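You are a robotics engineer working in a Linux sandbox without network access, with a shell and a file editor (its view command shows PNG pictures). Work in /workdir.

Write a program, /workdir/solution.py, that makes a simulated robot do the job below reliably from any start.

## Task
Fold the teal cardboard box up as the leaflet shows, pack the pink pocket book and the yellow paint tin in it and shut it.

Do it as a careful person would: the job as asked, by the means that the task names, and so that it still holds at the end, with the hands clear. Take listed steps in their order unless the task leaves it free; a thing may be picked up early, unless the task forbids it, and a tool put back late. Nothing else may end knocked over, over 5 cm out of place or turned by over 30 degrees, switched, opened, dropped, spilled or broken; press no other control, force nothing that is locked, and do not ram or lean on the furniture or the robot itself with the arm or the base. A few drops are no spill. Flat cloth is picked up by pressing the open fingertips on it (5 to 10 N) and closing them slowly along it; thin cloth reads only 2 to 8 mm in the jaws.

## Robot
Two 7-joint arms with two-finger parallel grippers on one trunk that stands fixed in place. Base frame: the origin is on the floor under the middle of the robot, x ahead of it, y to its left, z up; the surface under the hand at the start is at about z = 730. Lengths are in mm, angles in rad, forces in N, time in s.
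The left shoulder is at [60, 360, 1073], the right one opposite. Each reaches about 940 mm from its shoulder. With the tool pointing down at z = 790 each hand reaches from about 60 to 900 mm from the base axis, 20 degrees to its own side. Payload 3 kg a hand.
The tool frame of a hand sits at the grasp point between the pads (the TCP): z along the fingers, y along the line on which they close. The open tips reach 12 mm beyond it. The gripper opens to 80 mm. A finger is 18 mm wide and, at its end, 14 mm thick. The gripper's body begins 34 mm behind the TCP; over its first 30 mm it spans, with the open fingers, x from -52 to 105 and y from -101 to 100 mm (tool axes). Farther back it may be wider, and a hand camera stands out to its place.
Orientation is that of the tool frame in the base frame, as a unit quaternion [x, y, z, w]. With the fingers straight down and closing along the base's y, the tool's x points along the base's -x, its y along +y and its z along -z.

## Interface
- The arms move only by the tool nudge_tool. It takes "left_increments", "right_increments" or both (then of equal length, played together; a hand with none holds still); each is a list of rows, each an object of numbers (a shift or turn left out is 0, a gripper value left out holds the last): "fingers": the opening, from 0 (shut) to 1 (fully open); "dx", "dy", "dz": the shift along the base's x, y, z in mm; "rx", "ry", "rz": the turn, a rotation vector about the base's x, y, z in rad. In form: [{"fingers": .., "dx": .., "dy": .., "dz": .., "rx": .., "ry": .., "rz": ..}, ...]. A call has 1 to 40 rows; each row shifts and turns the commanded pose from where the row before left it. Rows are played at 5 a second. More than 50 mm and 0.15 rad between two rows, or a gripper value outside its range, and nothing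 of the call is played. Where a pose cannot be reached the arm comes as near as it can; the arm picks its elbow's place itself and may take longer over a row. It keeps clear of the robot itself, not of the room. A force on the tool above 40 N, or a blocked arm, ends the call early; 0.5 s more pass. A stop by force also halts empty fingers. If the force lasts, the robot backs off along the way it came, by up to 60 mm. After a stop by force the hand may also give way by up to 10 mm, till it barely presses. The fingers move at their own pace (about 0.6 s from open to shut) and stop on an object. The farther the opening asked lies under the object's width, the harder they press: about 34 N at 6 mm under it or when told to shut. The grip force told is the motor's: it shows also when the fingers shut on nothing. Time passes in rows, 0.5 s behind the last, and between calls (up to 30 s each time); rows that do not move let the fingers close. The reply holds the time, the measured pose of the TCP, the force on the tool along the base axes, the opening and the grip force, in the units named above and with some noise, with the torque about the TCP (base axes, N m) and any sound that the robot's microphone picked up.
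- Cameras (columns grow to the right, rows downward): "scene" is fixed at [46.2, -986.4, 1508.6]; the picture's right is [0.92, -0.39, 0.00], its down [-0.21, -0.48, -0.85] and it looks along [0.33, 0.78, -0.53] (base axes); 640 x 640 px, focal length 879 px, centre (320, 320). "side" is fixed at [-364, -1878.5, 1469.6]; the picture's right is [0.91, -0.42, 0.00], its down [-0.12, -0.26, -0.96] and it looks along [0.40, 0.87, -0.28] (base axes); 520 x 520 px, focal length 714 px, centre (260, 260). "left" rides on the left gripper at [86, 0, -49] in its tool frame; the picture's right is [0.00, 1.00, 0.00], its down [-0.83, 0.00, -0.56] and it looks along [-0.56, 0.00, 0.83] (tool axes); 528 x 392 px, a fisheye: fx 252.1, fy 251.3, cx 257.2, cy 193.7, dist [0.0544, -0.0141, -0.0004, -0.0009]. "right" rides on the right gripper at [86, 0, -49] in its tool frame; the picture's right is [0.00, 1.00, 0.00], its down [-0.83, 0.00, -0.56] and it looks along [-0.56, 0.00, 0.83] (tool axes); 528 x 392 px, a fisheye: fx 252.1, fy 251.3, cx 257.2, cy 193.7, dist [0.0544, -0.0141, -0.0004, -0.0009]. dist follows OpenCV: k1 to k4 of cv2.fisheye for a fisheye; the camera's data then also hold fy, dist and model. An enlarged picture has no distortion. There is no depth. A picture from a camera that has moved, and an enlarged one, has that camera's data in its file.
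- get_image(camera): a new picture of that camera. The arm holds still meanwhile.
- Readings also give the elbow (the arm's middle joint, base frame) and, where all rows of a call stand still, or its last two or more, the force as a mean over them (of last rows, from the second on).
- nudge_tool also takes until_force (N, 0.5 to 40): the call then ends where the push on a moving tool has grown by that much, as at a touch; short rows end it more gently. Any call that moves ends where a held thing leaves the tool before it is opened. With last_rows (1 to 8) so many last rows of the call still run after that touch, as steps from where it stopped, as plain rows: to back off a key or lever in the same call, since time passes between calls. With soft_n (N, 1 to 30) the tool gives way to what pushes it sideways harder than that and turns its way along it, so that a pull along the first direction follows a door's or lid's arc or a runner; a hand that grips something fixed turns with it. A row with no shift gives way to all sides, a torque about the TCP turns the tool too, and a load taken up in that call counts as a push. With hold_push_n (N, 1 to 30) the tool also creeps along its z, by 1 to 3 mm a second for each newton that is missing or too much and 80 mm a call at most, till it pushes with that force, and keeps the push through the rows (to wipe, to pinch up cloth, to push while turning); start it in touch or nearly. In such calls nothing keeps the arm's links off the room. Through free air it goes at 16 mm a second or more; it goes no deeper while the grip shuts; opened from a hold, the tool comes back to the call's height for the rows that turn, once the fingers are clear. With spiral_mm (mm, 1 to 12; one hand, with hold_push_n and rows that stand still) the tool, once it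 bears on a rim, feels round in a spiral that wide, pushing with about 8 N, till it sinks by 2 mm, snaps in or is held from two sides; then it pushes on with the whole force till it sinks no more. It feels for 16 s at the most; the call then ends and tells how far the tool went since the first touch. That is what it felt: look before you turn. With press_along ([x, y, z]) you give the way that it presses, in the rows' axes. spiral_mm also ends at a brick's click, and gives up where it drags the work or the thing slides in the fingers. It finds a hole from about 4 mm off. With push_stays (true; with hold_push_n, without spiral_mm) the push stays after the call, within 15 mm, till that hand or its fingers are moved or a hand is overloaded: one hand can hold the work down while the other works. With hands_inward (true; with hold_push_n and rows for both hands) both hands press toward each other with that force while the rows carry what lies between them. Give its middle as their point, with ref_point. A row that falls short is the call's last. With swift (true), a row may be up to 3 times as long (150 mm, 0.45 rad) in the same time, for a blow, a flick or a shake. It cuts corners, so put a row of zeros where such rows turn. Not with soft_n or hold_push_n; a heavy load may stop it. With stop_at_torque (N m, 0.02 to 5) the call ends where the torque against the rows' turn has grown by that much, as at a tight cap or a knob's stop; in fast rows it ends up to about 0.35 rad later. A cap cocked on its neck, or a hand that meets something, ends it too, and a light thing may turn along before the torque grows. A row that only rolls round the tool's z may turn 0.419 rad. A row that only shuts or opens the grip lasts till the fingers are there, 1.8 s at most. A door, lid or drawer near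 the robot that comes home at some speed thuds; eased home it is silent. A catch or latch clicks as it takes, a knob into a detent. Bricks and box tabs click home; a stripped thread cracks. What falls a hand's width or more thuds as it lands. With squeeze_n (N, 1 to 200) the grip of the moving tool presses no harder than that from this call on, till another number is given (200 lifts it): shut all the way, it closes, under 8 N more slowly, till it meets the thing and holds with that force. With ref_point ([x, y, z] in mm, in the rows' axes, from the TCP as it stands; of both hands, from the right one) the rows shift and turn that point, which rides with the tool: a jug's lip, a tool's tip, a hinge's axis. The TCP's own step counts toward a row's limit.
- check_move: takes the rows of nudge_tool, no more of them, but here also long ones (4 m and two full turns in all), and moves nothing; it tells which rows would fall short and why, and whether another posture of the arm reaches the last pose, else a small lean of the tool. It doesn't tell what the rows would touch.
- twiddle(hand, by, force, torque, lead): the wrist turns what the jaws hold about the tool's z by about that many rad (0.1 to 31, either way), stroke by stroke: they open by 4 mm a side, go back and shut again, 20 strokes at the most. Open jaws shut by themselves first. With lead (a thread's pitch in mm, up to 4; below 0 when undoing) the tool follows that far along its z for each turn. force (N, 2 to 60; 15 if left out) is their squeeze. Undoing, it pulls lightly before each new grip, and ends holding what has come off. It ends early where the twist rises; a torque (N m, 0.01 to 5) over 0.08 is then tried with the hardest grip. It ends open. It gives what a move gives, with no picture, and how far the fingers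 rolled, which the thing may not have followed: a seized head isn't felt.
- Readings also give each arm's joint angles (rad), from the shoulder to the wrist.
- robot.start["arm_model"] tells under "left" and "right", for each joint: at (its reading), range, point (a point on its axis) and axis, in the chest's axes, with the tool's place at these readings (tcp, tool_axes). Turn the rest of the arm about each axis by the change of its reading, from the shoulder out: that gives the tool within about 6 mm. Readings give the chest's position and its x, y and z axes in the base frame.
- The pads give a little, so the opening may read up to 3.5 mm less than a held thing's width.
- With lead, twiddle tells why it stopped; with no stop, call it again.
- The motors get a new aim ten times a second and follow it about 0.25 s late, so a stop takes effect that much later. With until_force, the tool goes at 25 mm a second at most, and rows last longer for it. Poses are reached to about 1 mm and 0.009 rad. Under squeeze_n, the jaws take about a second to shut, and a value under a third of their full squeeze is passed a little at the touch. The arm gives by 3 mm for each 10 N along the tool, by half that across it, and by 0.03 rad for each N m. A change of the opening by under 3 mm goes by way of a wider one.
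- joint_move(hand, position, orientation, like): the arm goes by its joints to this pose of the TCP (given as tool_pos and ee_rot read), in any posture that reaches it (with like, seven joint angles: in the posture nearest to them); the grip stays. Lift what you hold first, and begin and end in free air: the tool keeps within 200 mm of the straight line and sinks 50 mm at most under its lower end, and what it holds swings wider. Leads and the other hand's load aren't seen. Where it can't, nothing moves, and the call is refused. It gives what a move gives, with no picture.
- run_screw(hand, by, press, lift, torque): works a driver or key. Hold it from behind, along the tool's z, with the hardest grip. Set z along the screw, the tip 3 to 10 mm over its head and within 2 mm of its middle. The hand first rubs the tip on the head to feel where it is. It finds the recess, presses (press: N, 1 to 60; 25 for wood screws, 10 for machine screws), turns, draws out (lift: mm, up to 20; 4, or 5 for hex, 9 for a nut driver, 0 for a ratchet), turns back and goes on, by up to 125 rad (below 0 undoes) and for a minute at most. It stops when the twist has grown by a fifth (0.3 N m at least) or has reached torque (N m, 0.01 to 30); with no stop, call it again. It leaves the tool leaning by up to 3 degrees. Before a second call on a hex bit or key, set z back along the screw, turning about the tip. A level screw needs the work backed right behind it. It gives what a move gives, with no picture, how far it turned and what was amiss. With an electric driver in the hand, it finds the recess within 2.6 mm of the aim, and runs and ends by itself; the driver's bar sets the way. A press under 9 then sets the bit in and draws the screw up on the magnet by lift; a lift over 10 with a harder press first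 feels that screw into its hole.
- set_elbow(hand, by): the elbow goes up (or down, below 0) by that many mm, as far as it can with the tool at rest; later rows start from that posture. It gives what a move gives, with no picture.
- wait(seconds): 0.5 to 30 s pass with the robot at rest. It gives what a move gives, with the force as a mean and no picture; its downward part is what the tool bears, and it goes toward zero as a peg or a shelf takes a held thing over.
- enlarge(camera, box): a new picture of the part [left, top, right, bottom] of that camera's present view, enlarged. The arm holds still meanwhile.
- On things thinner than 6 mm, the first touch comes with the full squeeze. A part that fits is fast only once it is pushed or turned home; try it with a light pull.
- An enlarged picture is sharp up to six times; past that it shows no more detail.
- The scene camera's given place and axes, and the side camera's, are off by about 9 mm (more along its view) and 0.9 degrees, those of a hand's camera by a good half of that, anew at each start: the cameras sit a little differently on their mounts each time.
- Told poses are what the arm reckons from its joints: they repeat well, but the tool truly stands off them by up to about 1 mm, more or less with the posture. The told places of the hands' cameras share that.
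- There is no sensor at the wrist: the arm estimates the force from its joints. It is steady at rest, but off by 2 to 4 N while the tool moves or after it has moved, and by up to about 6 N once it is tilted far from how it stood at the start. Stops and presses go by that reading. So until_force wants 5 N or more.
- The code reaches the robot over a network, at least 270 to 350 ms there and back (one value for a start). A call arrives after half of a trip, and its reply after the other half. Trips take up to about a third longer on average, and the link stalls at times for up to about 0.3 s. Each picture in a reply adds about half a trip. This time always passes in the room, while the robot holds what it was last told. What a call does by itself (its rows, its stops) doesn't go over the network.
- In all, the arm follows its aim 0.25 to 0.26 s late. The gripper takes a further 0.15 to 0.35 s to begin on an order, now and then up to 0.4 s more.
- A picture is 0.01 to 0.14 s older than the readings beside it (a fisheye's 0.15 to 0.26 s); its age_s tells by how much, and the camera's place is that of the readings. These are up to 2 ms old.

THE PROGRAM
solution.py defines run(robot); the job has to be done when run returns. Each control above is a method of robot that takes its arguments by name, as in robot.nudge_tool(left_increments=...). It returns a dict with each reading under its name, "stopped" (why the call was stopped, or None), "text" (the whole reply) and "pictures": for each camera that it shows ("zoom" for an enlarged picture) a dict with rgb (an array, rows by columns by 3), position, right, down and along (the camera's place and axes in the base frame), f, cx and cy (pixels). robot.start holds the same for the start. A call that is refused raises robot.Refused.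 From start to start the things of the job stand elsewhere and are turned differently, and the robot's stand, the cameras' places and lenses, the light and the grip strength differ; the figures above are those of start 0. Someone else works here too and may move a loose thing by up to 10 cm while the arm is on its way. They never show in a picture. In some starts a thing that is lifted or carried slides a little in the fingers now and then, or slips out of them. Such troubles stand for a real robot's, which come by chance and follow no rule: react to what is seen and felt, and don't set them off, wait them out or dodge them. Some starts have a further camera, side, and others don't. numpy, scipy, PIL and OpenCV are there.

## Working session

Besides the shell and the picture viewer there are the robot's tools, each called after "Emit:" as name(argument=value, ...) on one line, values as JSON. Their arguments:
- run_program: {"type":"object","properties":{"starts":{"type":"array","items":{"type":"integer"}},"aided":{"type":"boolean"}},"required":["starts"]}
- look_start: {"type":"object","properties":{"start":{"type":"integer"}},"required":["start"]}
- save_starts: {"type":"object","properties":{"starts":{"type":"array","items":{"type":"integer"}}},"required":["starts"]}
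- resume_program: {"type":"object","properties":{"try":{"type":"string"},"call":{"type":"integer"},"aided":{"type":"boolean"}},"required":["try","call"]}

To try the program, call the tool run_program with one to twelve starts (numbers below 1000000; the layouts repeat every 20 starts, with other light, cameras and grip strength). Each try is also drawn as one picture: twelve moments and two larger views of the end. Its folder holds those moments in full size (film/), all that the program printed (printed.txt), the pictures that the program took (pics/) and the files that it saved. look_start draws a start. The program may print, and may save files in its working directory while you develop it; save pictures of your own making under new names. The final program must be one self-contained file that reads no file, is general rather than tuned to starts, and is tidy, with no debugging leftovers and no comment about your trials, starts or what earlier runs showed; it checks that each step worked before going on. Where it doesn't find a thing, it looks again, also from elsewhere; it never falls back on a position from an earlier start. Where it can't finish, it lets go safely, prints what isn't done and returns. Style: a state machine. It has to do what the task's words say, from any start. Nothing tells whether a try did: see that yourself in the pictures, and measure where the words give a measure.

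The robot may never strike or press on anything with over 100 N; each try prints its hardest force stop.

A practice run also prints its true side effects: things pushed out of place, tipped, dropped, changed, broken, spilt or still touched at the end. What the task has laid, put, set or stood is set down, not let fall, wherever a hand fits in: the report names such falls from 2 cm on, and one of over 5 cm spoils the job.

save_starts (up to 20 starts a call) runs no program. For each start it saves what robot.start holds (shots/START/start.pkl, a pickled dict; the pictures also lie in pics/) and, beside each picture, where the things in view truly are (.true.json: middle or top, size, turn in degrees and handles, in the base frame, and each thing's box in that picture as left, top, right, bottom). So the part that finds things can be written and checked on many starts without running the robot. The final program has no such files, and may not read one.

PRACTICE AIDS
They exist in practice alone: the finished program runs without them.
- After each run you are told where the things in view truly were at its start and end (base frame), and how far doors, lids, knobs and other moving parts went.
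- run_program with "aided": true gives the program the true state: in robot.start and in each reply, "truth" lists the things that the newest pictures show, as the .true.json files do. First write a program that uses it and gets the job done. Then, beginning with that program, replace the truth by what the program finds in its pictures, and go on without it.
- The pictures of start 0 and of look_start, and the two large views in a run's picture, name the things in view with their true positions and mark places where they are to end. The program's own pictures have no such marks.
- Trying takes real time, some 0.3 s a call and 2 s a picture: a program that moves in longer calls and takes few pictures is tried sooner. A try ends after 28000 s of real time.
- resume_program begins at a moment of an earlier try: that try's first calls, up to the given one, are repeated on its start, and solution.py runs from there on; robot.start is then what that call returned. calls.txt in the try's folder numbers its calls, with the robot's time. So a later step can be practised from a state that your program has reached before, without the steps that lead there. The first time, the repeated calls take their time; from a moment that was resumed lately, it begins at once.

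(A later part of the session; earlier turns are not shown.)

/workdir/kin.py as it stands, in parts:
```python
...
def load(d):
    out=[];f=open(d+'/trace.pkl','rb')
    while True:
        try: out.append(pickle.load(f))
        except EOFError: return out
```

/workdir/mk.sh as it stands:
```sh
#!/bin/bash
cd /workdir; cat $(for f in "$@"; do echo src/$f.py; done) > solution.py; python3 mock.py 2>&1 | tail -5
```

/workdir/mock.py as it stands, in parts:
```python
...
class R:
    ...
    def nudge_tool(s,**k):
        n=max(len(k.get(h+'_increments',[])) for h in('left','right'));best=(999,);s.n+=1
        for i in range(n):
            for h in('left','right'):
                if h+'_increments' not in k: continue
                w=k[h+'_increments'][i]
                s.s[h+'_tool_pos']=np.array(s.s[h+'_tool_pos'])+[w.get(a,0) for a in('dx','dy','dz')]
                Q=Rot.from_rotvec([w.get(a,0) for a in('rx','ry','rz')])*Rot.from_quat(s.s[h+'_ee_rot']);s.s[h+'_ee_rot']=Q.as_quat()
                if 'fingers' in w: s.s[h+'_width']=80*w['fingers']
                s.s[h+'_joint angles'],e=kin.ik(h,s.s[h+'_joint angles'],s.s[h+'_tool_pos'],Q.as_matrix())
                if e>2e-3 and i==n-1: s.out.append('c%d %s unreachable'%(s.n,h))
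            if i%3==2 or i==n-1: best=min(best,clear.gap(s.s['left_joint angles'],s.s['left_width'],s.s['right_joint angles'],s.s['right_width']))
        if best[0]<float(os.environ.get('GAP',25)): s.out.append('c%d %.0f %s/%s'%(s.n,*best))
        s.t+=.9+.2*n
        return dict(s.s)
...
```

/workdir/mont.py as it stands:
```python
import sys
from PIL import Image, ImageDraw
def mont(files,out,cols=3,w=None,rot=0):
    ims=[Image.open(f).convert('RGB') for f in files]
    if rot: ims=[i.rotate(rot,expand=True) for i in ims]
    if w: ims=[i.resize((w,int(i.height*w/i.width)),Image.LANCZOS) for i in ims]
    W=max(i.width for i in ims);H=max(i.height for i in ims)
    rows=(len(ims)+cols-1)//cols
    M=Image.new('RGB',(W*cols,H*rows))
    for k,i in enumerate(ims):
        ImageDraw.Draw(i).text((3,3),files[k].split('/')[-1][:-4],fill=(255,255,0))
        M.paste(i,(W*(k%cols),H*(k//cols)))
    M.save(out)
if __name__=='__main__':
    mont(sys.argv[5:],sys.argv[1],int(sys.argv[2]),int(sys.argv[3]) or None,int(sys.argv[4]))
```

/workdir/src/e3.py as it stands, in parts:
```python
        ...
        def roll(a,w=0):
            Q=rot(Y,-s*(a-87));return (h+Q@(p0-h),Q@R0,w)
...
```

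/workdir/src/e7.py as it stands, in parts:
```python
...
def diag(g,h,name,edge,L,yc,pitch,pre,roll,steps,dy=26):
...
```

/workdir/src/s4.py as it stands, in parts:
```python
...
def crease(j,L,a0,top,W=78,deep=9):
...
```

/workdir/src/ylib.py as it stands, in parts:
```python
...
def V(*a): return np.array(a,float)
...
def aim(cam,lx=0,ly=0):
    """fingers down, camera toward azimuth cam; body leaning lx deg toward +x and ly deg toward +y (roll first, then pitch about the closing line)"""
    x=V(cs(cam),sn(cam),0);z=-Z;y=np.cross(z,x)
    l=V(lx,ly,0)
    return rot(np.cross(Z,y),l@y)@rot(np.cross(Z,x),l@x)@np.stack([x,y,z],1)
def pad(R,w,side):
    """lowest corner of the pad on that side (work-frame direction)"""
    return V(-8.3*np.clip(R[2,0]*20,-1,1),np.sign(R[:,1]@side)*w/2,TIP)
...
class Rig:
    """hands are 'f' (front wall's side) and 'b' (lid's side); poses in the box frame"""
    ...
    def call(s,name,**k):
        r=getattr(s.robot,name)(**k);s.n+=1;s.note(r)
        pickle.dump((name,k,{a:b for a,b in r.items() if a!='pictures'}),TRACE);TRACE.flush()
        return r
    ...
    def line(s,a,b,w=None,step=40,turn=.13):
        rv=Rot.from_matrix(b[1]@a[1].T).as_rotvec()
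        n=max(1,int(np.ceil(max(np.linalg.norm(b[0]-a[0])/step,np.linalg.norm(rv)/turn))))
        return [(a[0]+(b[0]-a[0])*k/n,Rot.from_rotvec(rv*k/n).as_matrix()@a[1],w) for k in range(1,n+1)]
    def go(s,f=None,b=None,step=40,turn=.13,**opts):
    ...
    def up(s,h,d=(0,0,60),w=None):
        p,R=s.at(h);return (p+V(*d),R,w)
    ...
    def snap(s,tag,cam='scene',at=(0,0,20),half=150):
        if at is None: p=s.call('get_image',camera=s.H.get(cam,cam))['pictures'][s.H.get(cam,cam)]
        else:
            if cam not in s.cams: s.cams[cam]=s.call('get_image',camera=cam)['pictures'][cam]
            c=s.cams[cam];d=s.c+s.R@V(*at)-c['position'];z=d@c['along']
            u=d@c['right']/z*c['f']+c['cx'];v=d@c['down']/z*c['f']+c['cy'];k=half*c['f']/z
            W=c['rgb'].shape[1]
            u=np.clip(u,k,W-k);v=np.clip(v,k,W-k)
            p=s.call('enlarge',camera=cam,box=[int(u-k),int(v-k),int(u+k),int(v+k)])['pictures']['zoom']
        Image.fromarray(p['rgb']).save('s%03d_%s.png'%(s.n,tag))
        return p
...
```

View /workdir/tmp/a.png

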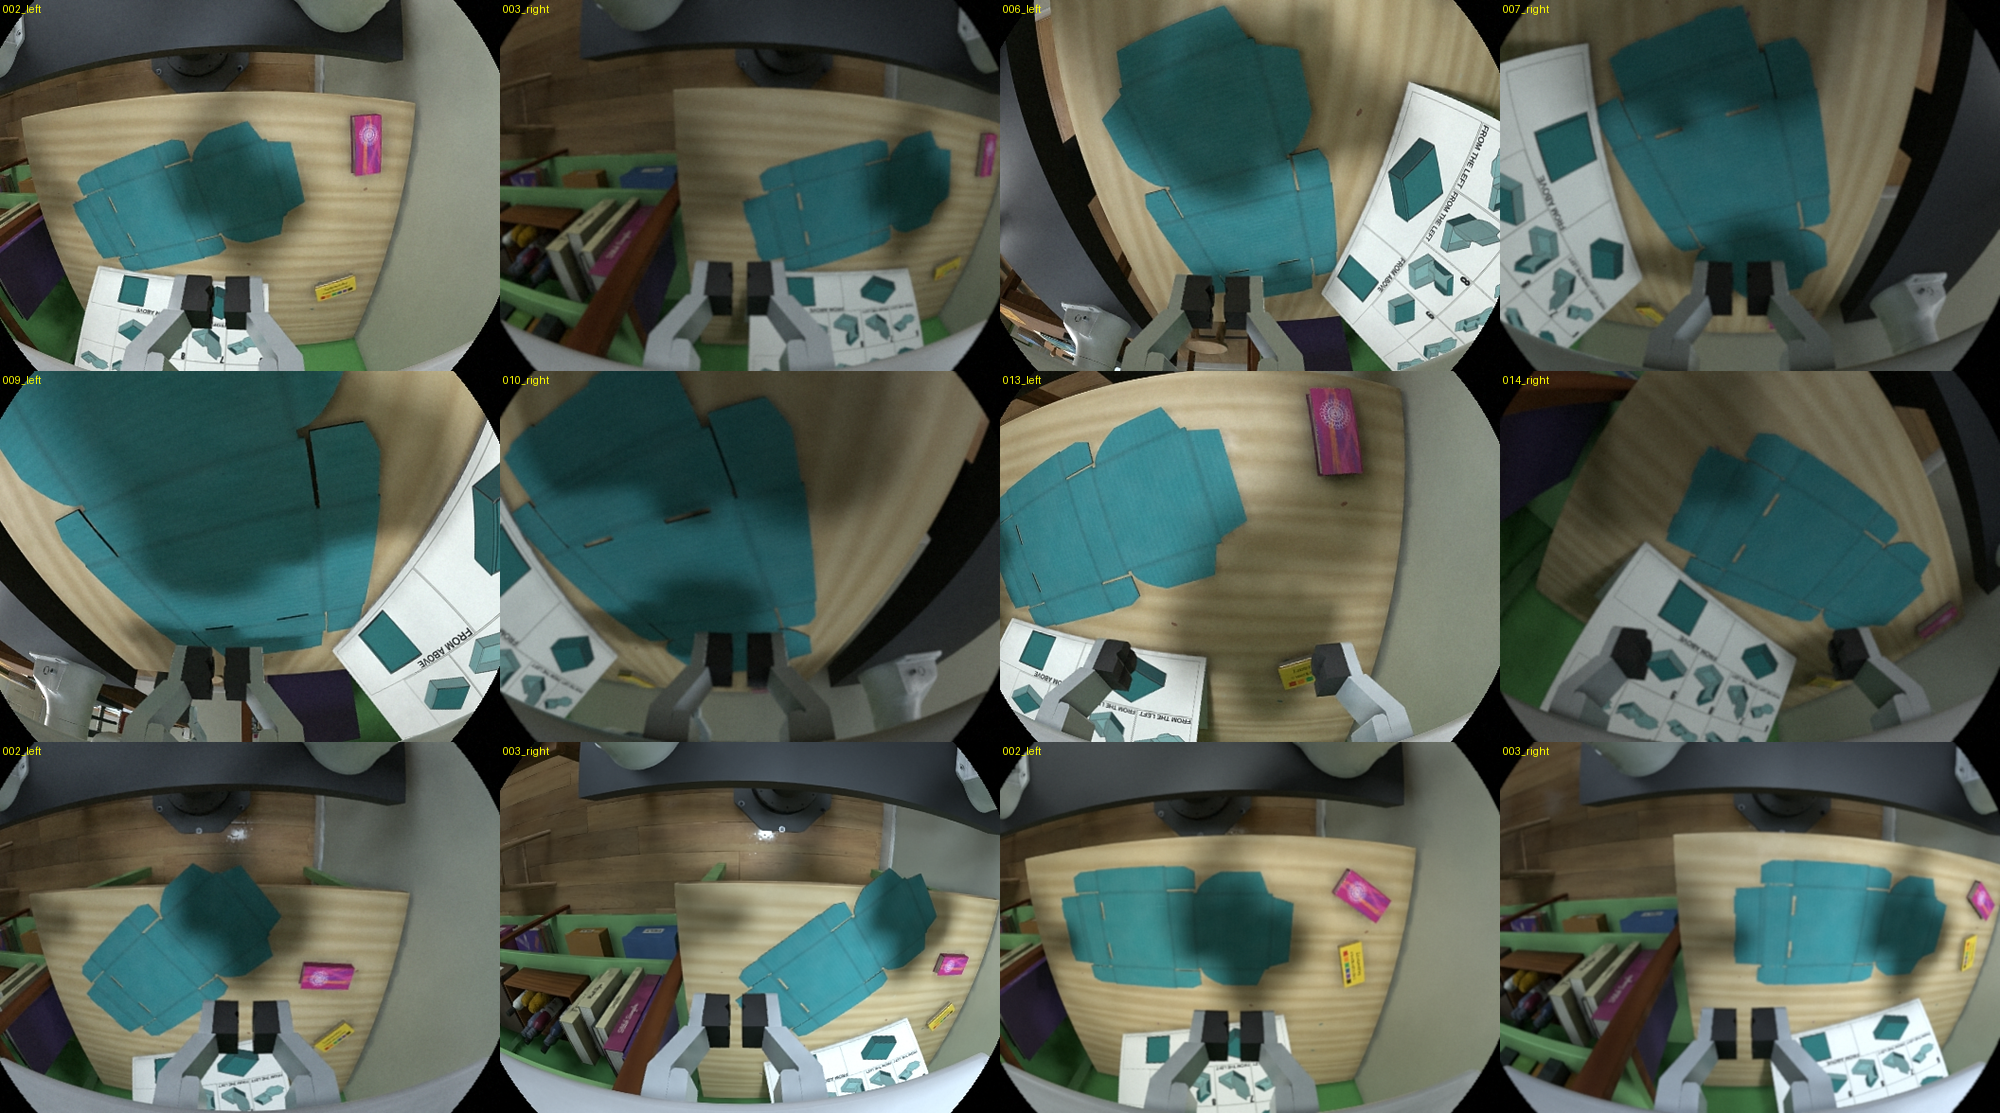

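```bash
cd /workdir; cat > src/e26.py <<'E'
def run(robot):
    g=Rig(robot);out=[]
    def shoot():
        for h in('left','right'):
            r=g.call('get_image',camera=h);out.append((h,r['pictures'][h],{k:v for k,v in g.r.items() if k!='pictures'}))
    g.go(f=[g.up('f',(0,-30,60)),(V(0,-90,170),aim(-90),6)],b=[g.up('b',(0,0,60)),(V(0,230,170),aim(90),6)]);shoot()
    g.go(f=(V(-110,-70,90),aim(-90,0,-12),6),b=(V(110,100,90),aim(90,0,12),6));shoot()
    g.go(f=(V(-20,-70,150),aim(180,0,0),6),b=(V(0,260,130),aim(180,0,0),6));shoot()
    pickle.dump((out,g.T),open('out.pkl','wb'))
E
FROM=062:5 ./mk.sh ylib e26
```

```text
mock ok, 7 s 
[-1.37, -0.52, 1.82, 2.54, 0.9, 0.67, -0.21] [-0.2, 0.19, 0.7, 2.46, -0.23, 0.55, 0.62]
```

Emit:
resume_program(try="062_start16", call=111, aided=true)

```text
start 16: the program ran to its end; ended at 360 s after 9 calls; force stops 0; side effects: none; picture: runs/065_start16/film.png
truly, at the start (base frame, mm): teal cardboard box middle [464.0, -48.0, 731.0], turned 3.0 degrees; pink pocket book middle [451.0, 388.0, 740.0], turned 88.0 degrees; teal cardboard box inside top [464.0, -47.0, 733.0], turned 3.0 degrees; yellow paint tin middle [569.0, 335.0, 739.0], turned -33.0 degrees; teal cardboard box right front ear middle [574.0, -145.0, 731.0], turned to -0.0 degrees (shut 90.0, open 0.0); teal cardboard box front wall middle [469.0, -149.0, 731.0], turned to -0.0 degrees (shut 90.0, open 0.0); teal cardboard box wall top middle [470.0, -176.0, 731.0], turned to -0.0 degrees (shut 90.0, open 0.0); teal cardboard box inner wall middle [472.0, -203.0, 731.0], turned to 0.0 degrees (shut 90.0, open 0.0); teal cardboard box right side middle [569.0, -43.0, 731.0], turned to -0.0 degrees (shut 90.0, open 0.0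); teal cardboard box left front ear middle [364.0, -156.0, 731.0], turned to -0.0 degrees (shut 90.0, open 0.0); teal cardboard box left side middle [358.0, -54.0, 731.0], turned to -0.0 degrees (shut 90.0, open 0.0); teal cardboard box right back ear middle [564.0, 57.0, 731.0], turned to 0.0 degrees (shut 90.0, open 0.0); teal cardboard box back wall middle [459.0, 52.0, 731.0], turned to -0.0 degrees (shut 90.0, open 0.0); teal cardboard box lid flap middle [449.0, 239.0, 731.0], turned to 0.0 degrees (shut 90.0, open 0.0); box leaflet middle [810.0, -33.0, 863.0], turned -80.0 degrees; teal cardboard box lid middle [454.0, 148.0, 731.0], turned to 0.0 degrees (shut 90.0, open 0.0)
truly, at the end (base frame, mm): teal cardboard box middle [491.0, -47.0, 732.0], turned 4.0 degrees; pink pocket book middle [451.0, 388.0, 740.0], turned 88.0 degrees; teal cardboard box inside top [491.0, -46.0, 733.0], turned 4.0 degrees; yellow paint tin middle [569.0, 335.0, 739.0], turned -33.0 degrees; teal cardboard box wall top middle [496.0, -121.0, 780.0], turned to 87.1 degrees (shut 90.0, open 0.0); teal cardboard box lid flap middle [472.0, 223.0, 751.0], turned to 79.7 degrees (shut 90.0, open 0.0); teal cardboard box inner wall middle [496.0, -117.0, 756.0], turned to 92.0 degrees (shut 90.0, open 0.0); teal cardboard box front wall middle [497.0, -124.0, 756.0], turned to 89.4 degrees (shut 90.0, open 0.0); teal cardboard box lid middle [477.0, 148.0, 731.0], turned to 0.0 degrees (shut 90.0, open 0.0); teal cardboard box right front ear middle [549.0, -117.0, 756.0], turned to 89.6 degrees (shut 90.0, open 0.0); teal cardboard box left lid wing middle [401.0, 146.0, 750.0], turned to 93.0 degrees (shut 90.0, open 0.0); teal cardboard box right lid wing middle [553.0,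 157.0, 750.0], turned to 92.8 degrees (shut 90.0, open 0.0); teal cardboard box left side middle [409.0, -53.0, 756.0], turned to 89.0 degrees (shut 90.0, open 0.0); teal cardboard box right side middle [573.0, -41.0, 756.0], turned to 89.0 degrees (shut 90.0, open 0.0); teal cardboard box left back ear middle [431.0, 24.0, 756.0], turned to 85.2 degrees (shut 90.0, open 0.0); teal cardboard box back wall middle [484.0, 53.0, 732.0], turned to -0.0 degrees (shut 90.0, open 0.0)
truly, parts that move: teal cardboard box right front ear turns from 90 (shut) to 0 (open) degrees: -0 at the start, -0 to 89.6 on the way, 89.6 at the end; teal cardboard box front wall turns from 90 (shut) to 0 (open) degrees: -0 at the start, -0 to 89.4 on the way, 89.4 at the end; teal cardboard box wall top turns from 90 (shut) to 0 (open) degrees: -0 at the start, -0 to 87.1 on the way, 87.1 at the end; teal cardboard box inner wall turns from 90 (shut) to 0 (open) degrees: 0 at the start, 0 to 92 on the way, 92 at the end; teal cardboard box right side turns from 90 (shut) to 0 (open) degrees: -0 at the start, -0 to 89 on the way, 89 at the end; teal cardboard box left front ear turns from 90 (shut) to 0 (open) degrees: -0 at the start, -0 to -0 on the way, -0 at the end; teal cardboard box left side turns from 90 (shut) to 0 (open) degrees: -0 at the start, -0 to 89 on the way, 89 at the end; teal cardboard box right back ear turns from 90 (shut) to 0 (open) degrees: 0 at the start, 0 to 86.5 on the way, 86.5 at the end
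```

```bash
cd /workdir; D=$(ls -d runs/* | tail -1); python3 mont.py tmp/a.png 3 528 0 $(ls $D/pics/*.png | tail -6)
```

```text
(no output)
```

View /workdir/tmp/a.png

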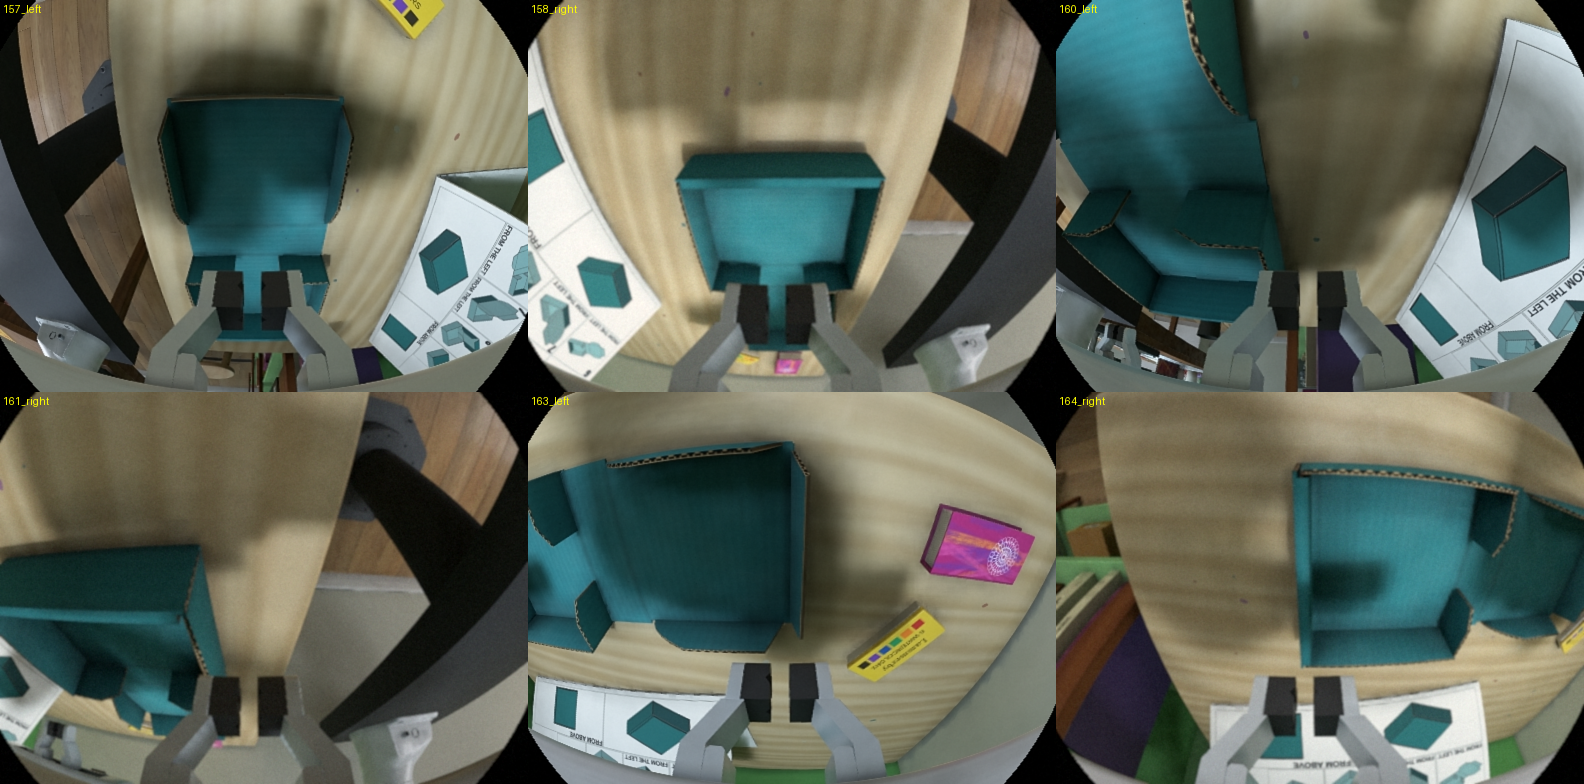

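```bash
mkdir -p /workdir/p && cd /workdir && cat > p/a_head.py <<'E'
"""Fold the teal mailer box, pack the pocket book and the paint tin in it, and shut it.

Lengths are in mm and angles in degrees. The box frame has its origin on the table under the
middle of the box's floor, x away from the robot, y toward the lid and z up. It is mirrored when
the lid lies to the robot's right, so one description of each step serves both cases. FRONT is
the hand on the front wall's side and BACK the hand on the lid's side.
"""
import re
from collections import namedtuple

import cv2
import numpy as np
from scipy.ndimage import map_coordinates
from scipy.optimize import least_squares
from scipy.spatial.transform import Rotation

X, Y, Z = np.eye(3)
NEAR, FAR = -1, 1
FRONT, BACK = -1, 1
TABLE_Z = 730.0
CARD = 3.0


def vec(*numbers):
    return np.array(numbers, float)


def cos(angle):
    return np.cos(np.radians(angle))


def sin(angle):
    return np.sin(np.radians(angle))


def wrap(angle, period=360):
    return (angle + period / 2) % period - period / 2


def turn(axis, angle):
    """Matrix of a turn about a unit axis."""
    return cv2.Rodrigues(np.radians(angle) * vec(*axis))[0]


E
cat > p/b_box.py <<'E'
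# ---------------------------------------------------------------- the box's shape

class Panel:
    """A flat, convex part of the blank. Its outline begins with the two ends of its crease."""

    def __init__(self, parent, outline):
        self.parent = parent
        self.corners = np.array([(x, y, CARD / 2) for x, y in outline])
        edges = np.roll(self.corners, -1, 0) - self.corners
        lengths = np.linalg.norm(edges, axis=1)
        normals = np.cross(edges, Z) / lengths[:, None]
        self.normals = normals * np.sign((self.corners[0] - self.corners.mean(0)) @ normals[0])
        self.axis = np.cross(Z, self.normals[0])
        marks = [(i, along / length) for i, length in enumerate(lengths)
                 for along in np.linspace(3, length - 3, int(length / 6))]
        self.rim = np.array([self.corners[i] + share * edges[i] for i, share in marks])
        self.rim_normals = np.array([self.normals[i] for i, _ in marks])


def symmetric(half):
    """Outline of a panel on the blank's long axis, from the half with positive x."""
    mirrored = [(-x, y) for x, y in half]
    return mirrored[:1] + half + mirrored[:0:-1]


def blank_panels():
    panels = {
        'floor': Panel(None, symmetric([(81.5, -76.6), (81.5, 76.7)])),
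        'front': Panel('floor', symmetric([(82.7, -76.6), (82.7, -124.6)])),
        'top': Panel('front', symmetric([(82.7, -124.6), (82.7, -131.3)])),
        'inner': Panel('top', symmetric([(78.5, -131.3), (78.5, -177)])),
        'back': Panel('floor', symmetric([(82.7, 76.7), (82.7, 124.6)])),
        'lid': Panel('back', symmetric([(77.5, 124.6), (77.5, 267.6)])),
        'flap': Panel('lid', symmetric([(72, 267.6), (60.5, 307.5)])),
    }
    for side in (NEAR, FAR):
        for name, parent, outline in (
                (('side', side), 'floor', [(81.5, -73), (81.5, 73), (129.5, 73), (129.5, -73)]),
                (('ear', side, FRONT), ('side', side),
                 [(84, -73), (128, -73), (128, -118), (118, -132.5), (84, -132.5)]),
                (('ear', side, BACK), ('side', side),
                 [(84, 73), (128, 73), (128, 114), (118, 128), (84, 128)]),
                (('wing', side), 'lid',
                 [(77.5, 260), (77.5, 131), (100, 146), (117, 175), (117, 245)])):
            panels[name] = Panel(parent, [(side * x, y) for x, y in outline])
    return panels


PANELS = blank_panels()


class Box:
    """Where the box lies ('x', 'y', 'yaw') and how far each panel is folded."""

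    def __init__(self, state):
        self.state = {**dict.fromkeys(PANELS, 0.0), **state}
        self.origin = vec(state['x'], state['y'], TABLE_Z)
        self.mirror = 1 if cos(state['yaw']) > 0 else -1
        self.axes = turn(Z, state['yaw']) @ np.diag([self.mirror, 1, 1])

    def __getitem__(self, name):
        return self.state[name]

    def changed(self, values):
        return Box({**self.state, **dict(values)})

    def to_base(self, points):
        return self.origin + points @ self.axes.T

    def from_base(self, points):
        return (points - self.origin) @ self.axes

    def frames(self):
        """For each panel, the turn and shift that take its flat points to the base frame."""
        frames = {None: (self.axes, self.origin)}
        for name, panel in PANELS.items():
            axes, shift = frames[panel.parent]
            folded = axes @ turn(panel.axis, self[name])
            frames[name] = folded, shift + (axes - folded) @ panel.corners[0]
        return frames

    def corners(self):
        frames = self.frames()
        return np.concatenate([panel.corners @ frames[name][0].T + frames[name][1]
                               for name, panel in PANELS.items()])

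    def cast(self, eye, rays):
        """How far each ray goes to the card, and whether it meets a teal face or a cut edge."""
        depth, teal = np.full(len(rays), np.inf), np.zeros(len(rays), bool)
        frames = self.frames()
        for name, panel in PANELS.items():
            axes, shift = frames[name]
            normals = np.vstack([Z, -Z, panel.normals])
            offsets = np.r_[CARD, 0, np.sum(panel.normals * panel.corners, 1)]
            speed = rays @ axes @ normals.T + 1e-12
            reach = (offsets - normals @ ((eye - shift) @ axes)) / speed
            entries = np.where(speed < 0, reach, 0)
            entry = entries.max(1)
            hit = (entry < np.where(speed > 0, reach, np.inf).min(1)) & (entry < depth)
            depth[hit] = entry[hit]
            teal[hit] = np.isin(entries[hit].argmax(1), PRINTED[name])
        return depth, teal


def printed_faces(name):
    """Faces of a panel's slab that are teal: its two sides and the edges that are creases."""
    panel = PANELS[name]
    children = [child for child in PANELS.values() if child.parent == name]
    return [0, 1, 2] + [2 + np.argmin(panel.normals @ child.normals[0]) for child in children]


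PRINTED = {name: printed_faces(name) for name in PANELS}


E
cat > p/c_view.py <<'E'
# ---------------------------------------------------------------- pictures

class View:
    """A picture of a hand camera, with the hand's pose and the correction of the camera's mount."""

    def __init__(self, arm, picture, hand, mount):
        self.arm, self.picture, self.hand = arm, picture, hand
        self.rgb = cv2.GaussianBlur(picture['rgb'].astype(np.float32), (0, 0), 0.6)
        red, green, blue = np.moveaxis(self.rgb, -1, 0)
        self.cyan = (green + blue) / 2 - 0.76 * red
        self.teal = ((np.minimum(green, blue) > 1.4 * red + 4)
                     & (blue > 0.7 * green) & (green > 0.7 * blue))
        self.remount(mount)

    def remount(self, mount):
        told = np.stack([self.picture[key] for key in ('right', 'down', 'along')], 1)
        self.eye = self.picture['position'] + told @ mount[:3]
        self.axes = told @ cv2.Rodrigues(np.radians(mount[3:6]))[0]
        self.focal = vec(self.picture['f'], self.picture['fy']) * (1 + mount[6] / 100)

    def project(self, points):
        local = (points - self.eye) @ self.axes
        radius = np.hypot(local[..., 0], local[..., 1]) + 1e-9
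        angle = np.minimum(np.arctan2(radius, local[..., 2]), 1.5)
        bent = angle * np.polyval([*self.picture['dist'][::-1], 1], angle ** 2)
        centre = vec(self.picture['cx'], self.picture['cy']) - 0.5
        return local[..., :2] * (bent / radius)[..., None] * self.focal + centre

    def sees(self, points, margin=4):
        """Which points lie in the picture and are not behind the camera's own hand."""
        rays = points - self.eye
        pixels = self.project(points)
        seen = np.all((pixels > 4) & (pixels < vec(*self.teal.shape[::-1]) - 5), -1)
        seen &= rays @ self.axes[:, 2] > cos(59) * np.linalg.norm(rays, axis=-1)
        eye, rays = (self.eye - self.hand.place) @ self.hand.axes, rays @ self.hand.axes
        for plane in (10, -10):
            reach = (plane - eye[0]) / np.minimum(rays[..., 0], -1e-6)
            across = np.abs(eye[1] + reach * rays[..., 1]) - self.hand.width / 2
            along = eye[2] + reach * rays[..., 2]
            finger = (along < 13 + margin) & (across > -margin) & (across < 20 + margin - along / 3)
            seen &= ~(finger | (along < -28))
        return seen

    def sample(self, image, pixels):
        return map_coordinates(image.astype(np.float32), [pixels[..., 1], pixels[..., 0]],
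                               order=1, mode='nearest')

    def colours(self, points):
        pixels = self.project(points)
        return np.stack([self.sample(self.rgb[..., i], pixels) for i in range(3)])


class Outline:
    """Points on the rims of the box's teal faces in one view, and the edges found near them."""

    def __init__(self, view, box, reach):
        self.view = view
        frames = box.frames()
        owner, flat, outward = [], [], []
        for index, (name, panel) in enumerate(PANELS.items()):
            axes, shift = frames[name]
            for face in (-1, 1):
                owner += [index] * len(panel.rim)
                flat.append(panel.rim + face * CARD / 2 * Z)
                outward.append(np.cross(panel.rim_normals, Z) @ axes.T)
        self.owner, self.flat = np.array(owner), np.concatenate(flat)
        points = self.points(frames)
        rays = points - view.eye
        aside = np.cross(rays, np.concatenate(outward))
        aside *= 0.5 / np.linalg.norm(aside, axis=1, keepdims=True)
        depths, teals = zip(*(box.cast(view.eye, rays + way * aside) for way in (1, -1)))
        aside *= np.where(teals[0], -1, 1)[:, None]
        keep = (teals[0] != teals[1]) & (np.minimum(*depths) > 0.97) & view.sees(points)
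        pixels = view.project(points)
        normals = view.project(points + aside) - pixels
        scale = np.linalg.norm(normals, axis=1, keepdims=True) + 1e-9
        keep &= ~box.cast(view.eye, rays + aside / scale * 1.8)[1]
        keep &= box.cast(view.eye, rays - aside / scale * 2.5)[1]
        self.expected = self.owner[keep]
        self.normals = (normals / scale)[keep]
        self.targets, found = self.search(pixels[keep], self.normals, reach)
        self.owner, self.flat = self.owner[keep][found], self.flat[keep][found]
        self.normals, self.targets = self.normals[found], self.targets[found]

    def search(self, pixels, normals, reach):
        """Where along each normal the teal falls off most sharply, and whether it does at all."""
        steps = np.arange(-reach - 2, reach + 2.1, 0.5)
        cyan = self.view.sample(self.view.cyan, pixels[:, None] + steps[:, None] * normals[:, None])
        teal = self.view.sample(self.view.teal, pixels[:, None] + steps[:, None] * normals[:, None])
        fall = cyan[:, 2:-4] - cyan[:, 4:-2]
        before, middle, after = fall[:, :-2], fall[:, 1:-1], fall[:, 2:]
        share = 1 - np.maximum(np.minimum(cyan[:, 6:-2], cyan[:, 8:]), 0) / np.maximum(cyan[:, :-8], 1)
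        edge = (middle >= before) & (middle > after) & (teal[:, :-8] > 0.5) & (share > 0.4)
        best = np.argmax(edge * (share + 1 - 0.4 * np.abs(steps[4:-4]) / reach), 1)
        at = np.arange(len(pixels)), best
        peak = 0.25 * (after[at] - before[at]) / (2 * middle[at] - before[at] - after[at] + 1e-9)
        return pixels + (steps[4:-4][best] + peak)[:, None] * normals, edge[at]

    def points(self, frames):
        axes, shifts = (np.array([frames[name][i] for name in PANELS]) for i in (0, 1))
        return np.einsum('nij,nj->ni', axes[self.owner], self.flat) + shifts[self.owner]

    def errors(self, frames):
        return np.sum((self.view.project(self.points(frames)) - self.targets) * self.normals, 1)


MOUNT_DOUBT = vec(4, 4, 4, 0.5, 0.5, 0.5, 0.5)
POSE_DOUBT = {'x': 20, 'y': 20, 'yaw': 10}


def fit_box(views, box, doubt, mounts=None, reaches=(12, 7, 4, 2)):
    """Fit the entries of the box named in doubt, and the cameras' mounts if they are given.

    Gives the box and the share of its expected outline that the pictures bear out.
    """
    names, arms = list(doubt), list(mounts or ())
    prior = np.r_[[box[name] for name in names], np.zeros(len(MOUNT_DOUBT) * len(arms))]
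    spread = np.r_[list(doubt.values()), np.tile(MOUNT_DOUBT, len(arms))]
    values = np.concatenate([prior[:len(names)]] + [mounts[arm] for arm in arms])

    def adopt(values):
        if arms:
            mounts.update(zip(arms, values[len(names):].reshape(len(arms), -1)))
            for view in views:
                view.remount(mounts[view.arm])
        return box.changed(zip(names, values))

    def misfit(values, outlines, scale):
        frames = adopt(values).frames()
        errors = np.concatenate([outline.errors(frames) for outline in outlines]) / scale
        return np.r_[np.sign(errors) * np.sqrt(np.log1p(errors ** 2)) * scale, (values - prior) / spread]

    for reach in reaches:
        outlines = [Outline(view, adopt(values), reach) for view in views]
        values = least_squares(misfit, values, x_scale=spread, args=(outlines, reach / 4),
                               max_nfev=12, xtol=1e-6, ftol=1e-4).x
    box = adopt(values)
    agreed = sum(np.sum(np.abs(outline.errors(box.frames())) < 1.2) for outline in outlines)
    fit_box.outlines = outlines
    return box, agreed / max(30, sum(len(outline.expected) for outline in outlines))


CELL = 3
GRID = np.stack(np.meshgrid(np.arange(120, 1020, CELL), np.arange(-420, 660, CELL), [TABLE_Z],
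                            indexing='ij'), -1)[:, :, 0]


def search_blank(views):
    """Rough pose of the flat blank, by matching its shape to a map of the table; or None."""
    points = GRID + CARD * Z
    votes = sum(view.sees(points) * (2 * view.sample(view.teal, view.project(points)) - 1)
                for view in views)
    half = 320 // CELL
    votes = np.pad(np.clip(votes, -1, 1), half).astype(np.float32)
    best, box = 0.6, None
    for yaw in range(0, 360, 3):
        shape = np.zeros((2 * half + 1, 2 * half + 1), np.float32)
        for panel in PANELS.values():
            corners = (panel.corners @ turn(Z, yaw).T)[:, 1::-1] / CELL + half
            cv2.fillConvexPoly(shape, np.round(corners).astype(np.int32), 1)
        _, score, _, (column, row) = cv2.minMaxLoc(cv2.matchTemplate(votes, shape, cv2.TM_CCORR))
        if score / shape.sum() > best:
            best = score / shape.sum()
            box = Box({'x': GRID[row, column, 0], 'y': GRID[row, column, 1], 'yaw': yaw})
    return box


E
cat > off.py <<'E'
"""offline helpers"""
import pickle,glob,time,sys,os
from PIL import Image
for f in('a_head','b_box','c_view'): exec(compile(open('/workdir/p/%s.py'%f).read(),f,'exec'))
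np.set_printoptions(precision=2,suppress=True,linewidth=200)
Pose=namedtuple('Pose','place axes width')
def mkview(h,pic,r,mount=np.zeros(7)):
    return View(h,pic,Pose(vec(*r[h+'_tool_pos']),Rotation.from_quat(r[h+'_ee_rot']).as_matrix(),r[h+'_width']),mount)
def truebox(T):
    T={k.replace('teal cardboard box','').strip() or 'box':v for k,v in T.items()}
    b=T['box'];M={'left side':(-81.5,0),'right side':(81.5,0),'front wall':(0,-76.6),'back wall':(0,76.7)}
    if abs(T.get('back wall',{}).get('now',9))<2:
        M['lid']=(0,124.6)
        if abs(T.get('lid',{}).get('now',9))<2: M['lid flap']=(0,267.6)
    if abs(T.get('front wall',{}).get('now',9))<1: M['wall top']=(0,-124.6);M['inner wall']=(0,-131.3)
    a=np.array([0j]+[complex(*M[k]) for k in M if k in T]);q=np.array([complex(*b['centre'][:2])]+[complex(*T[k]['pivot'][:2]) for k in M if k in T])
    e=np.sum((q-q.mean())*np.conj(a-a.mean()))+3000*np.exp(1j*np.radians(b['yaw']));e/=abs(e);o=q.mean()-e*a.mean()
    st={'x':o.real,'y':o.imag,'yaw':np.degrees(np.angle(e))};m=1 if e.real>0 else -1
    N={'front wall':'front','wall top':'top','inner wall':'inner','back wall':'back','lid':'lid','lid flap':'flap'}
    for w,s in(('left',-m),('right',m)): N.update({w+' side':('side',s),w+' front ear':('ear',s,-1),w+' back ear':('ear',s,1),w+' lid wing':('wing',s)})
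    for k,n in N.items():
        if k in T: st[n]=T[k]['now']
    return st
def draw(views,box,outs,name='tmp/a.png',cols=3,k=1.2):
    ims=[]
    for v,o in zip(views,outs):
        im=cv2.resize(np.clip(v.picture['rgb']*1.4,0,255).astype('u1'),None,fx=k,fy=k,interpolation=cv2.INTER_CUBIC)
        e=o.errors(box.frames())
        for t,n,x in zip(o.targets,o.normals,e):
            a=(t+.5)*k-.5;cv2.line(im,tuple((a*16).astype(int)),tuple(((a+n*x*10)*16).astype(int)),(255,0,0) if abs(x)>1.2 else (255,255,0),1,cv2.LINE_AA,4)
        ims.append(im)
    while len(ims)%cols: ims.append(ims[0]*0)
    Image.fromarray(np.vstack([np.hstack(ims[i:i+cols]) for i in range(0,len(ims),cols)])).save('/workdir/'+name)
E
cat > tmp/t1.py <<'E'
exec(open('/workdir/off.py').read())
for s in(6,10,11):
    out,T=pickle.load(open(f'/workdir/runs/064_start{s}/out.pkl','rb'))
    views=[mkview(*o) for o in out];tb=truebox(T)
    t=time.time();b0=search_blank(views[:2]);print(s,'search',time.time()-t,[b0[k]-tb[k] for k in('x','y','yaw')])
    for n in(4,6,8):
        m={'left':np.zeros(7),'right':np.zeros(7)};t=time.time()
        b,q=fit_box(views[:n],b0,POSE_DOUBT,m,(16,12,7,4,2))
        print(n,'t%.1f q%.2f'%(time.time()-t,q),vec(*[wrap(b[k]-tb[k]) for k in('x','y','yaw')]),m['left'],m['right'],vec(*[np.median(np.abs(o.errors(b.frames()))) for o in fit_box.outlines]))
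    if s==10: draw(views[2:],b,fit_box.outlines[2:])
E
python3 tmp/t1.py
```

```text
6 search 0.5360140800476074 [np.float64(-2.895606337418144), np.float64(3.207306926599209), np.float64(0.9272956999518458)]
4 t0.7 q0.89 [ 0.33 -0.47  0.19] [-4.06 -0.19 -7.87 -0.02 -0.16 -0.48 -1.  ] [-0.07  1.95 -8.43 -0.38 -0.6  -0.01 -0.19] [0.33 0.31 0.26 0.25]
6 t1.0 q0.87 [ 0.3  -0.86  0.  ] [-2.92  0.25 -8.26 -0.02 -0.3  -0.36 -0.87] [-0.21  1.63 -9.23 -0.35 -0.61  0.19 -0.05] [0.33 0.32 0.25 0.23 0.29 0.23]
8 t1.2 q0.86 [ 0.07 -0.76  0.08] [-3.18  0.4  -8.45  0.04 -0.29 -0.51 -0.81] [ 0.28  1.56 -9.16 -0.38 -0.66  0.13 -0.01] [0.38 0.31 0.25 0.24 0.28 0.25 0.28 0.31]
10 search 0.5386881828308105 [np.float64(7.266529921724896), np.float64(-9.24178371786312), np.float64(1.5606505688759142)]
4 t0.7 q0.89 [0.55 1.25 0.53] [ 8.74 -4.84  3.55  0.38  0.02 -0.06 -0.35] [ 0.38  0.78  1.77 -0.32  0.47 -0.71 -0.11] [0.27 0.28 0.29 0.28]
6 t1.1 q0.86 [0.34 0.4  0.1 ] [11.28 -4.48  3.17  0.32 -0.33  0.24 -0.09] [ 0.29  1.25  1.88 -0.1   0.44 -0.34 -0.15] [0.28 0.33 0.29 0.33 0.38 0.27]
8 t1.3 q0.87 [0.27 0.17 0.11] [11.71 -4.39  3.54  0.34 -0.41  0.12 -0.13] [ 0.4   0.92  1.6  -0.14  0.44 -0.36 -0.1 ] [0.35 0.32 0.3  0.31 0.38 0.28 0.31 0.29]
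11 search 0.4956951141357422 [np.float64(-1.7824277338079924), np.float64(-1.837414478543721), np.float64(360.7187207111666)]
4 t0.7 q0.86 [-0.53 -0.31 -0.07] [ 4.78 -0.23 -2.98 -0.19 -0.2  -0.17 -0.71] [ 1.53  1.48  6.65 -0.01 -0.07 -0.31 -0.47] [0.28 0.39 0.3  0.23]
6 t1.0 q0.85 [-0.5  -0.54 -0.17] [ 5.3  -0.07 -3.4  -0.22 -0.26 -0.13 -0.58] [ 1.41  0.41  6.45 -0.15 -0.09 -0.21 -0.45] [0.33 0.37 0.27 0.25 0.29 0.24]
8 t1.3 q0.87 [-0.47 -0.47  0.02] [ 5.8   0.41 -3.88 -0.09 -0.34 -0.43 -0.37] [ 1.14  0.51  6.47 -0.12 -0.03 -0.33 -0.49] [0.49 0.4  0.3  0.27 0.35 0.21 0.26 0.29]
```

View /workdir/tmp/a.png

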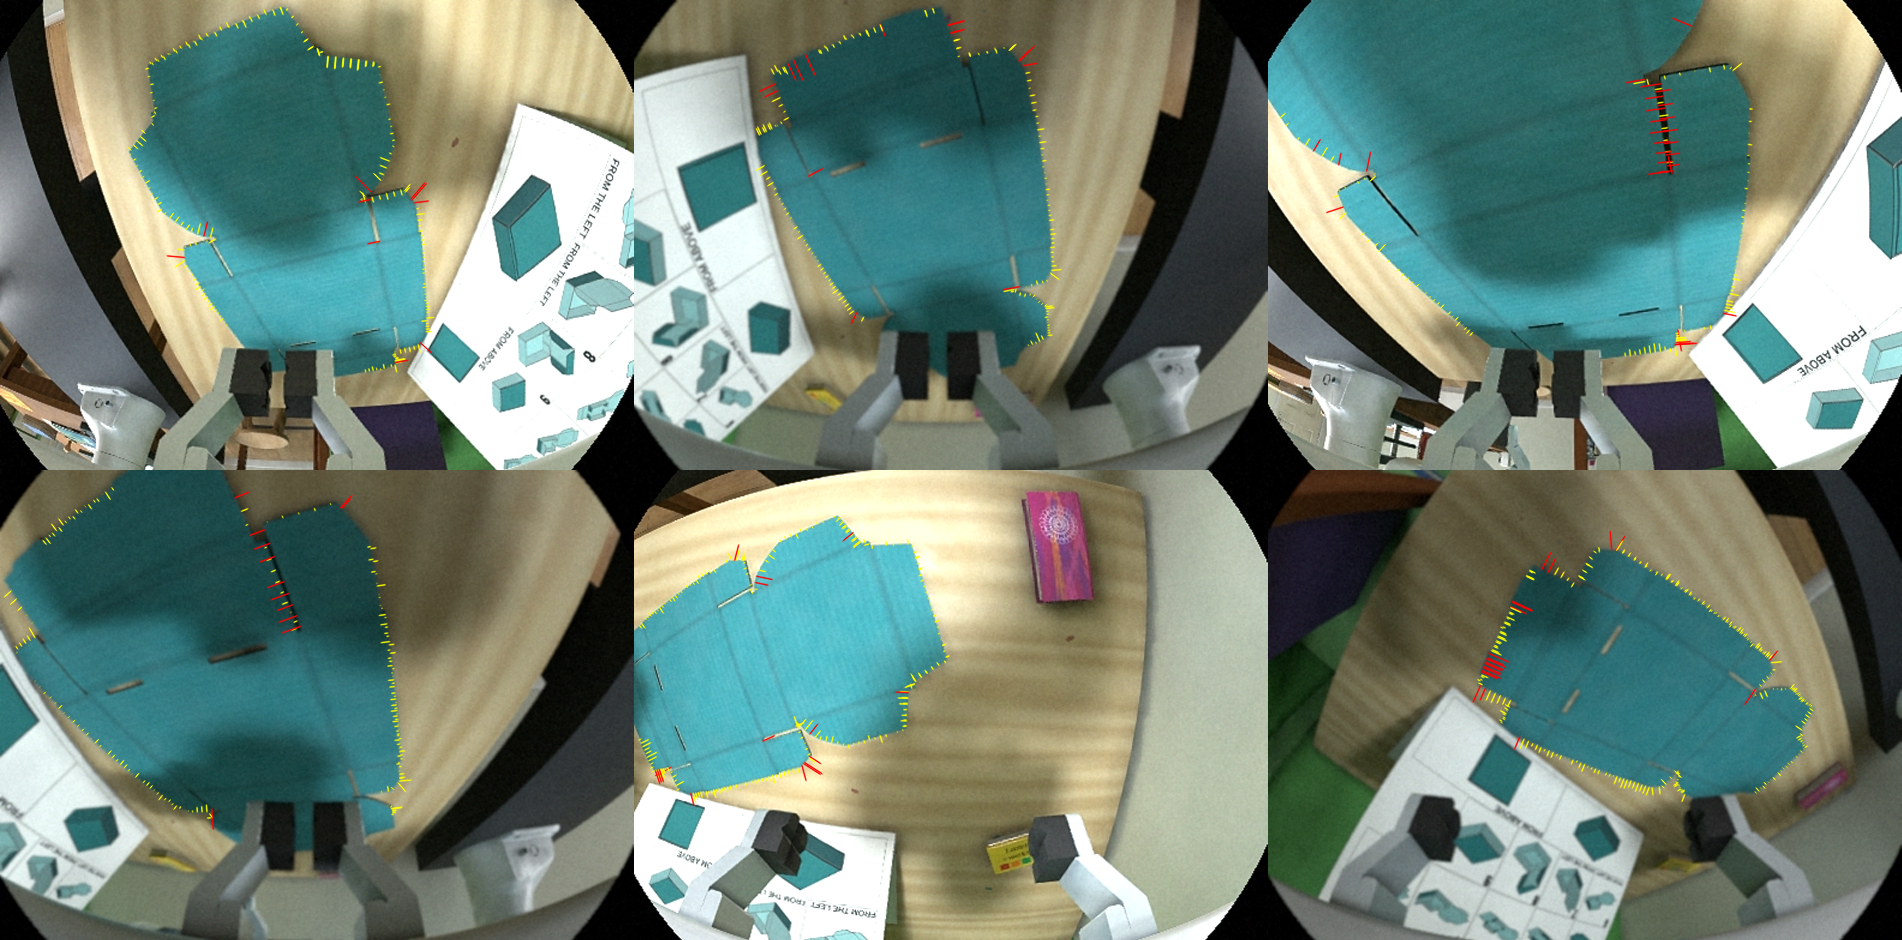

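```bash
cd /workdir; sed -i 's/MOUNT_DOUBT = vec(4, 4, 4, 0.5, 0.5, 0.5, 0.5)/MOUNT_DOUBT = vec(6, 6, 6, 0.5, 0.5, 0.5, 0.001)/' p/c_view.py; cat > tmp/t2.py <<'E'
exec(open('/workdir/off.py').read())
k=4;ys=np.arange(-185,315,1/k);xs=np.arange(20,135,1/k)
YY,XX=np.meshgrid(ys,xs);acc=np.zeros((3,)+XX.shape);W=np.zeros(XX.shape)
for s in(6,10,11):
    out,T=pickle.load(open(f'/workdir/runs/064_start{s}/out.pkl','rb'))
    views=[mkview(*o) for o in out];tb=truebox(T)
    m={'left':np.zeros(7),'right':np.zeros(7)}
    b,q=fit_box(views,Box(tb),POSE_DOUBT,m,(16,12,7,4,2))
    print('q%.2f'%q,vec(*[wrap(b[k]-tb[k]) for k in('x','y','yaw')]),m['left'],m['right'],vec(*[np.median(o.errors(b.frames())) for o in fit_box.outlines]))
    for v in views[2:]:
      for sg in(1,-1):
        P=b.to_base(np.stack([sg*XX,YY,0*XX+3],-1));d=np.linalg.norm(P-v.eye,axis=-1)
        w=v.sees(P)*((v.eye[2]-733)/d**2*200)**4;c=v.colours(P);c/=cv2.GaussianBlur(c[1],(0,0),40)+1
        acc+=c*w;W+=w
im=np.clip(np.moveaxis(acc/W,0,-1)*130,0,255).astype('u1').copy()
for p in PANELS.values():
    cv2.polylines(im,[np.int32(np.c_[p.corners[:,1]+185,p.corners[:,0]-20]*k*16)],True,(255,0,0),1,cv2.LINE_AA,4)
for y in range(-180,315,10):
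    cv2.line(im,((y+185)*k,0),((y+185)*k,8),(255,255,0));y%20 or cv2.putText(im,str(y),((y+185)*k-12,22),0,.4,(255,255,0))
for x in range(30,135,10):
    cv2.line(im,(0,(x-20)*k),(8,(x-20)*k),(255,255,0));cv2.putText(im,str(x),(10,(x-20)*k+4),0,.4,(255,255,0))
Image.fromarray(im).save('/workdir/tmp/a.png')
A=acc/W;cy=(A[1]+A[2])/2-.76*A[0]
def edges(prof,ax):
    g=np.gradient(prof);a=np.abs(g);return [(float(ax[i]),'+' if g[i]>0 else '-') for i in range(4,len(g)-4) if a[i]==a[i-4:i+5].max() and a[i]>.022]
for y in(-170,-150,-136,-128,-124,-120,-110,-90,-76,-70,0,70,76,90,110,116,120,124,130,135,140,150,160,170,180,200,240,250,255,263,272,290,303): print('y',y,*['%.1f%s'%e for e in edges(cy[:,(y+185)*k],xs)],end=' | ')
print()
for x in(24,32,45,58,70,80,90,100,110,120,125): print('x',x,*['%.1f%s'%e for e in edges(cy[(x-20)*k],ys)],end=' | ')
E
python3 tmp/t2.py
```

```text
q0.87 [ 0.34 -0.52  0.1 ] [ -2.28  -0.33 -11.2   -0.07  -0.4   -0.57  -0.  ] [-0.2   1.77 -9.07 -0.39 -0.61  0.14  0.  ] [ 0.32  0.15 -0.02  0.05 -0.15  0.03  0.11 -0.04]
q0.87 [0.38 0.26 0.14] [12.   -4.59  3.15  0.31 -0.45  0.08 -0.  ] [ 0.11  1.    1.35 -0.15  0.48 -0.38 -0.  ] [ 0.13  0.13 -0.03  0.19  0.05 -0.07  0.    0.05]
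q0.86 [-0.11 -0.42  0.07] [ 6.58  0.24 -4.97 -0.12 -0.44 -0.5  -0.  ] [-0.07  0.42  5.14 -0.17  0.13 -0.33 -0.  ] [ 0.09  0.21  0.    0.02 -0.03 -0.01 -0.01  0.12]
y -170 76.5- | y -150 77.5- | y -136 78.2- | y -128 79.0- 85.0+ 120.0- | y -124 83.0- 85.0+ 121.8- | y -120 83.0- 85.0+ 124.0- | y -110 83.0- 85.2+ 128.0- | y -90 83.0- 85.2+ 127.5- | y -76 82.2- 85.2+ 128.0- | y -70 26.5- 63.2+ 129.8- | y 0 129.2- | y 70 129.2- | y 76 82.5- 85.2+ 128.0- | y 90 82.0- 85.2+ 128.2- | y 110 82.0- 85.2+ 127.0- | y 116 82.2- 85.0+ 124.2- | y 120 82.2- 85.2+ 122.0- | y 124 82.0- 85.2+ 120.2- | y 130 78.0- | y 135 89.5- | y 140 95.8- | y 150 103.8- | y 160 109.8- | y 170 115.2- | y 180 117.5- | y 200 117.8- | y 240 117.0- | y 250 | y 255 | y 263 77.2- | y 272 70.8- | y 290 65.5- | y 303 61.5- | 
x 24 -177.2+ 307.2- | x 32 -180.0+ -72.0- -67.2+ 307.2- | x 45 -180.0+ -178.5+ -72.0- -67.0+ 307.5- | x 58 -180.5+ -71.8- -67.2+ 307.2- | x 70 -177.0+ | x 80 -125.2+ 125.5- 131.0+ 260.0- | x 90 -132.5+ 128.2- 135.2+ 256.2- | x 100 -132.8+ 128.2- 144.8+ 252.5- | x 110 -132.8+ 128.2- 248.2- | x 120 -128.0+ 124.2- | x 125 114.5- | 
```

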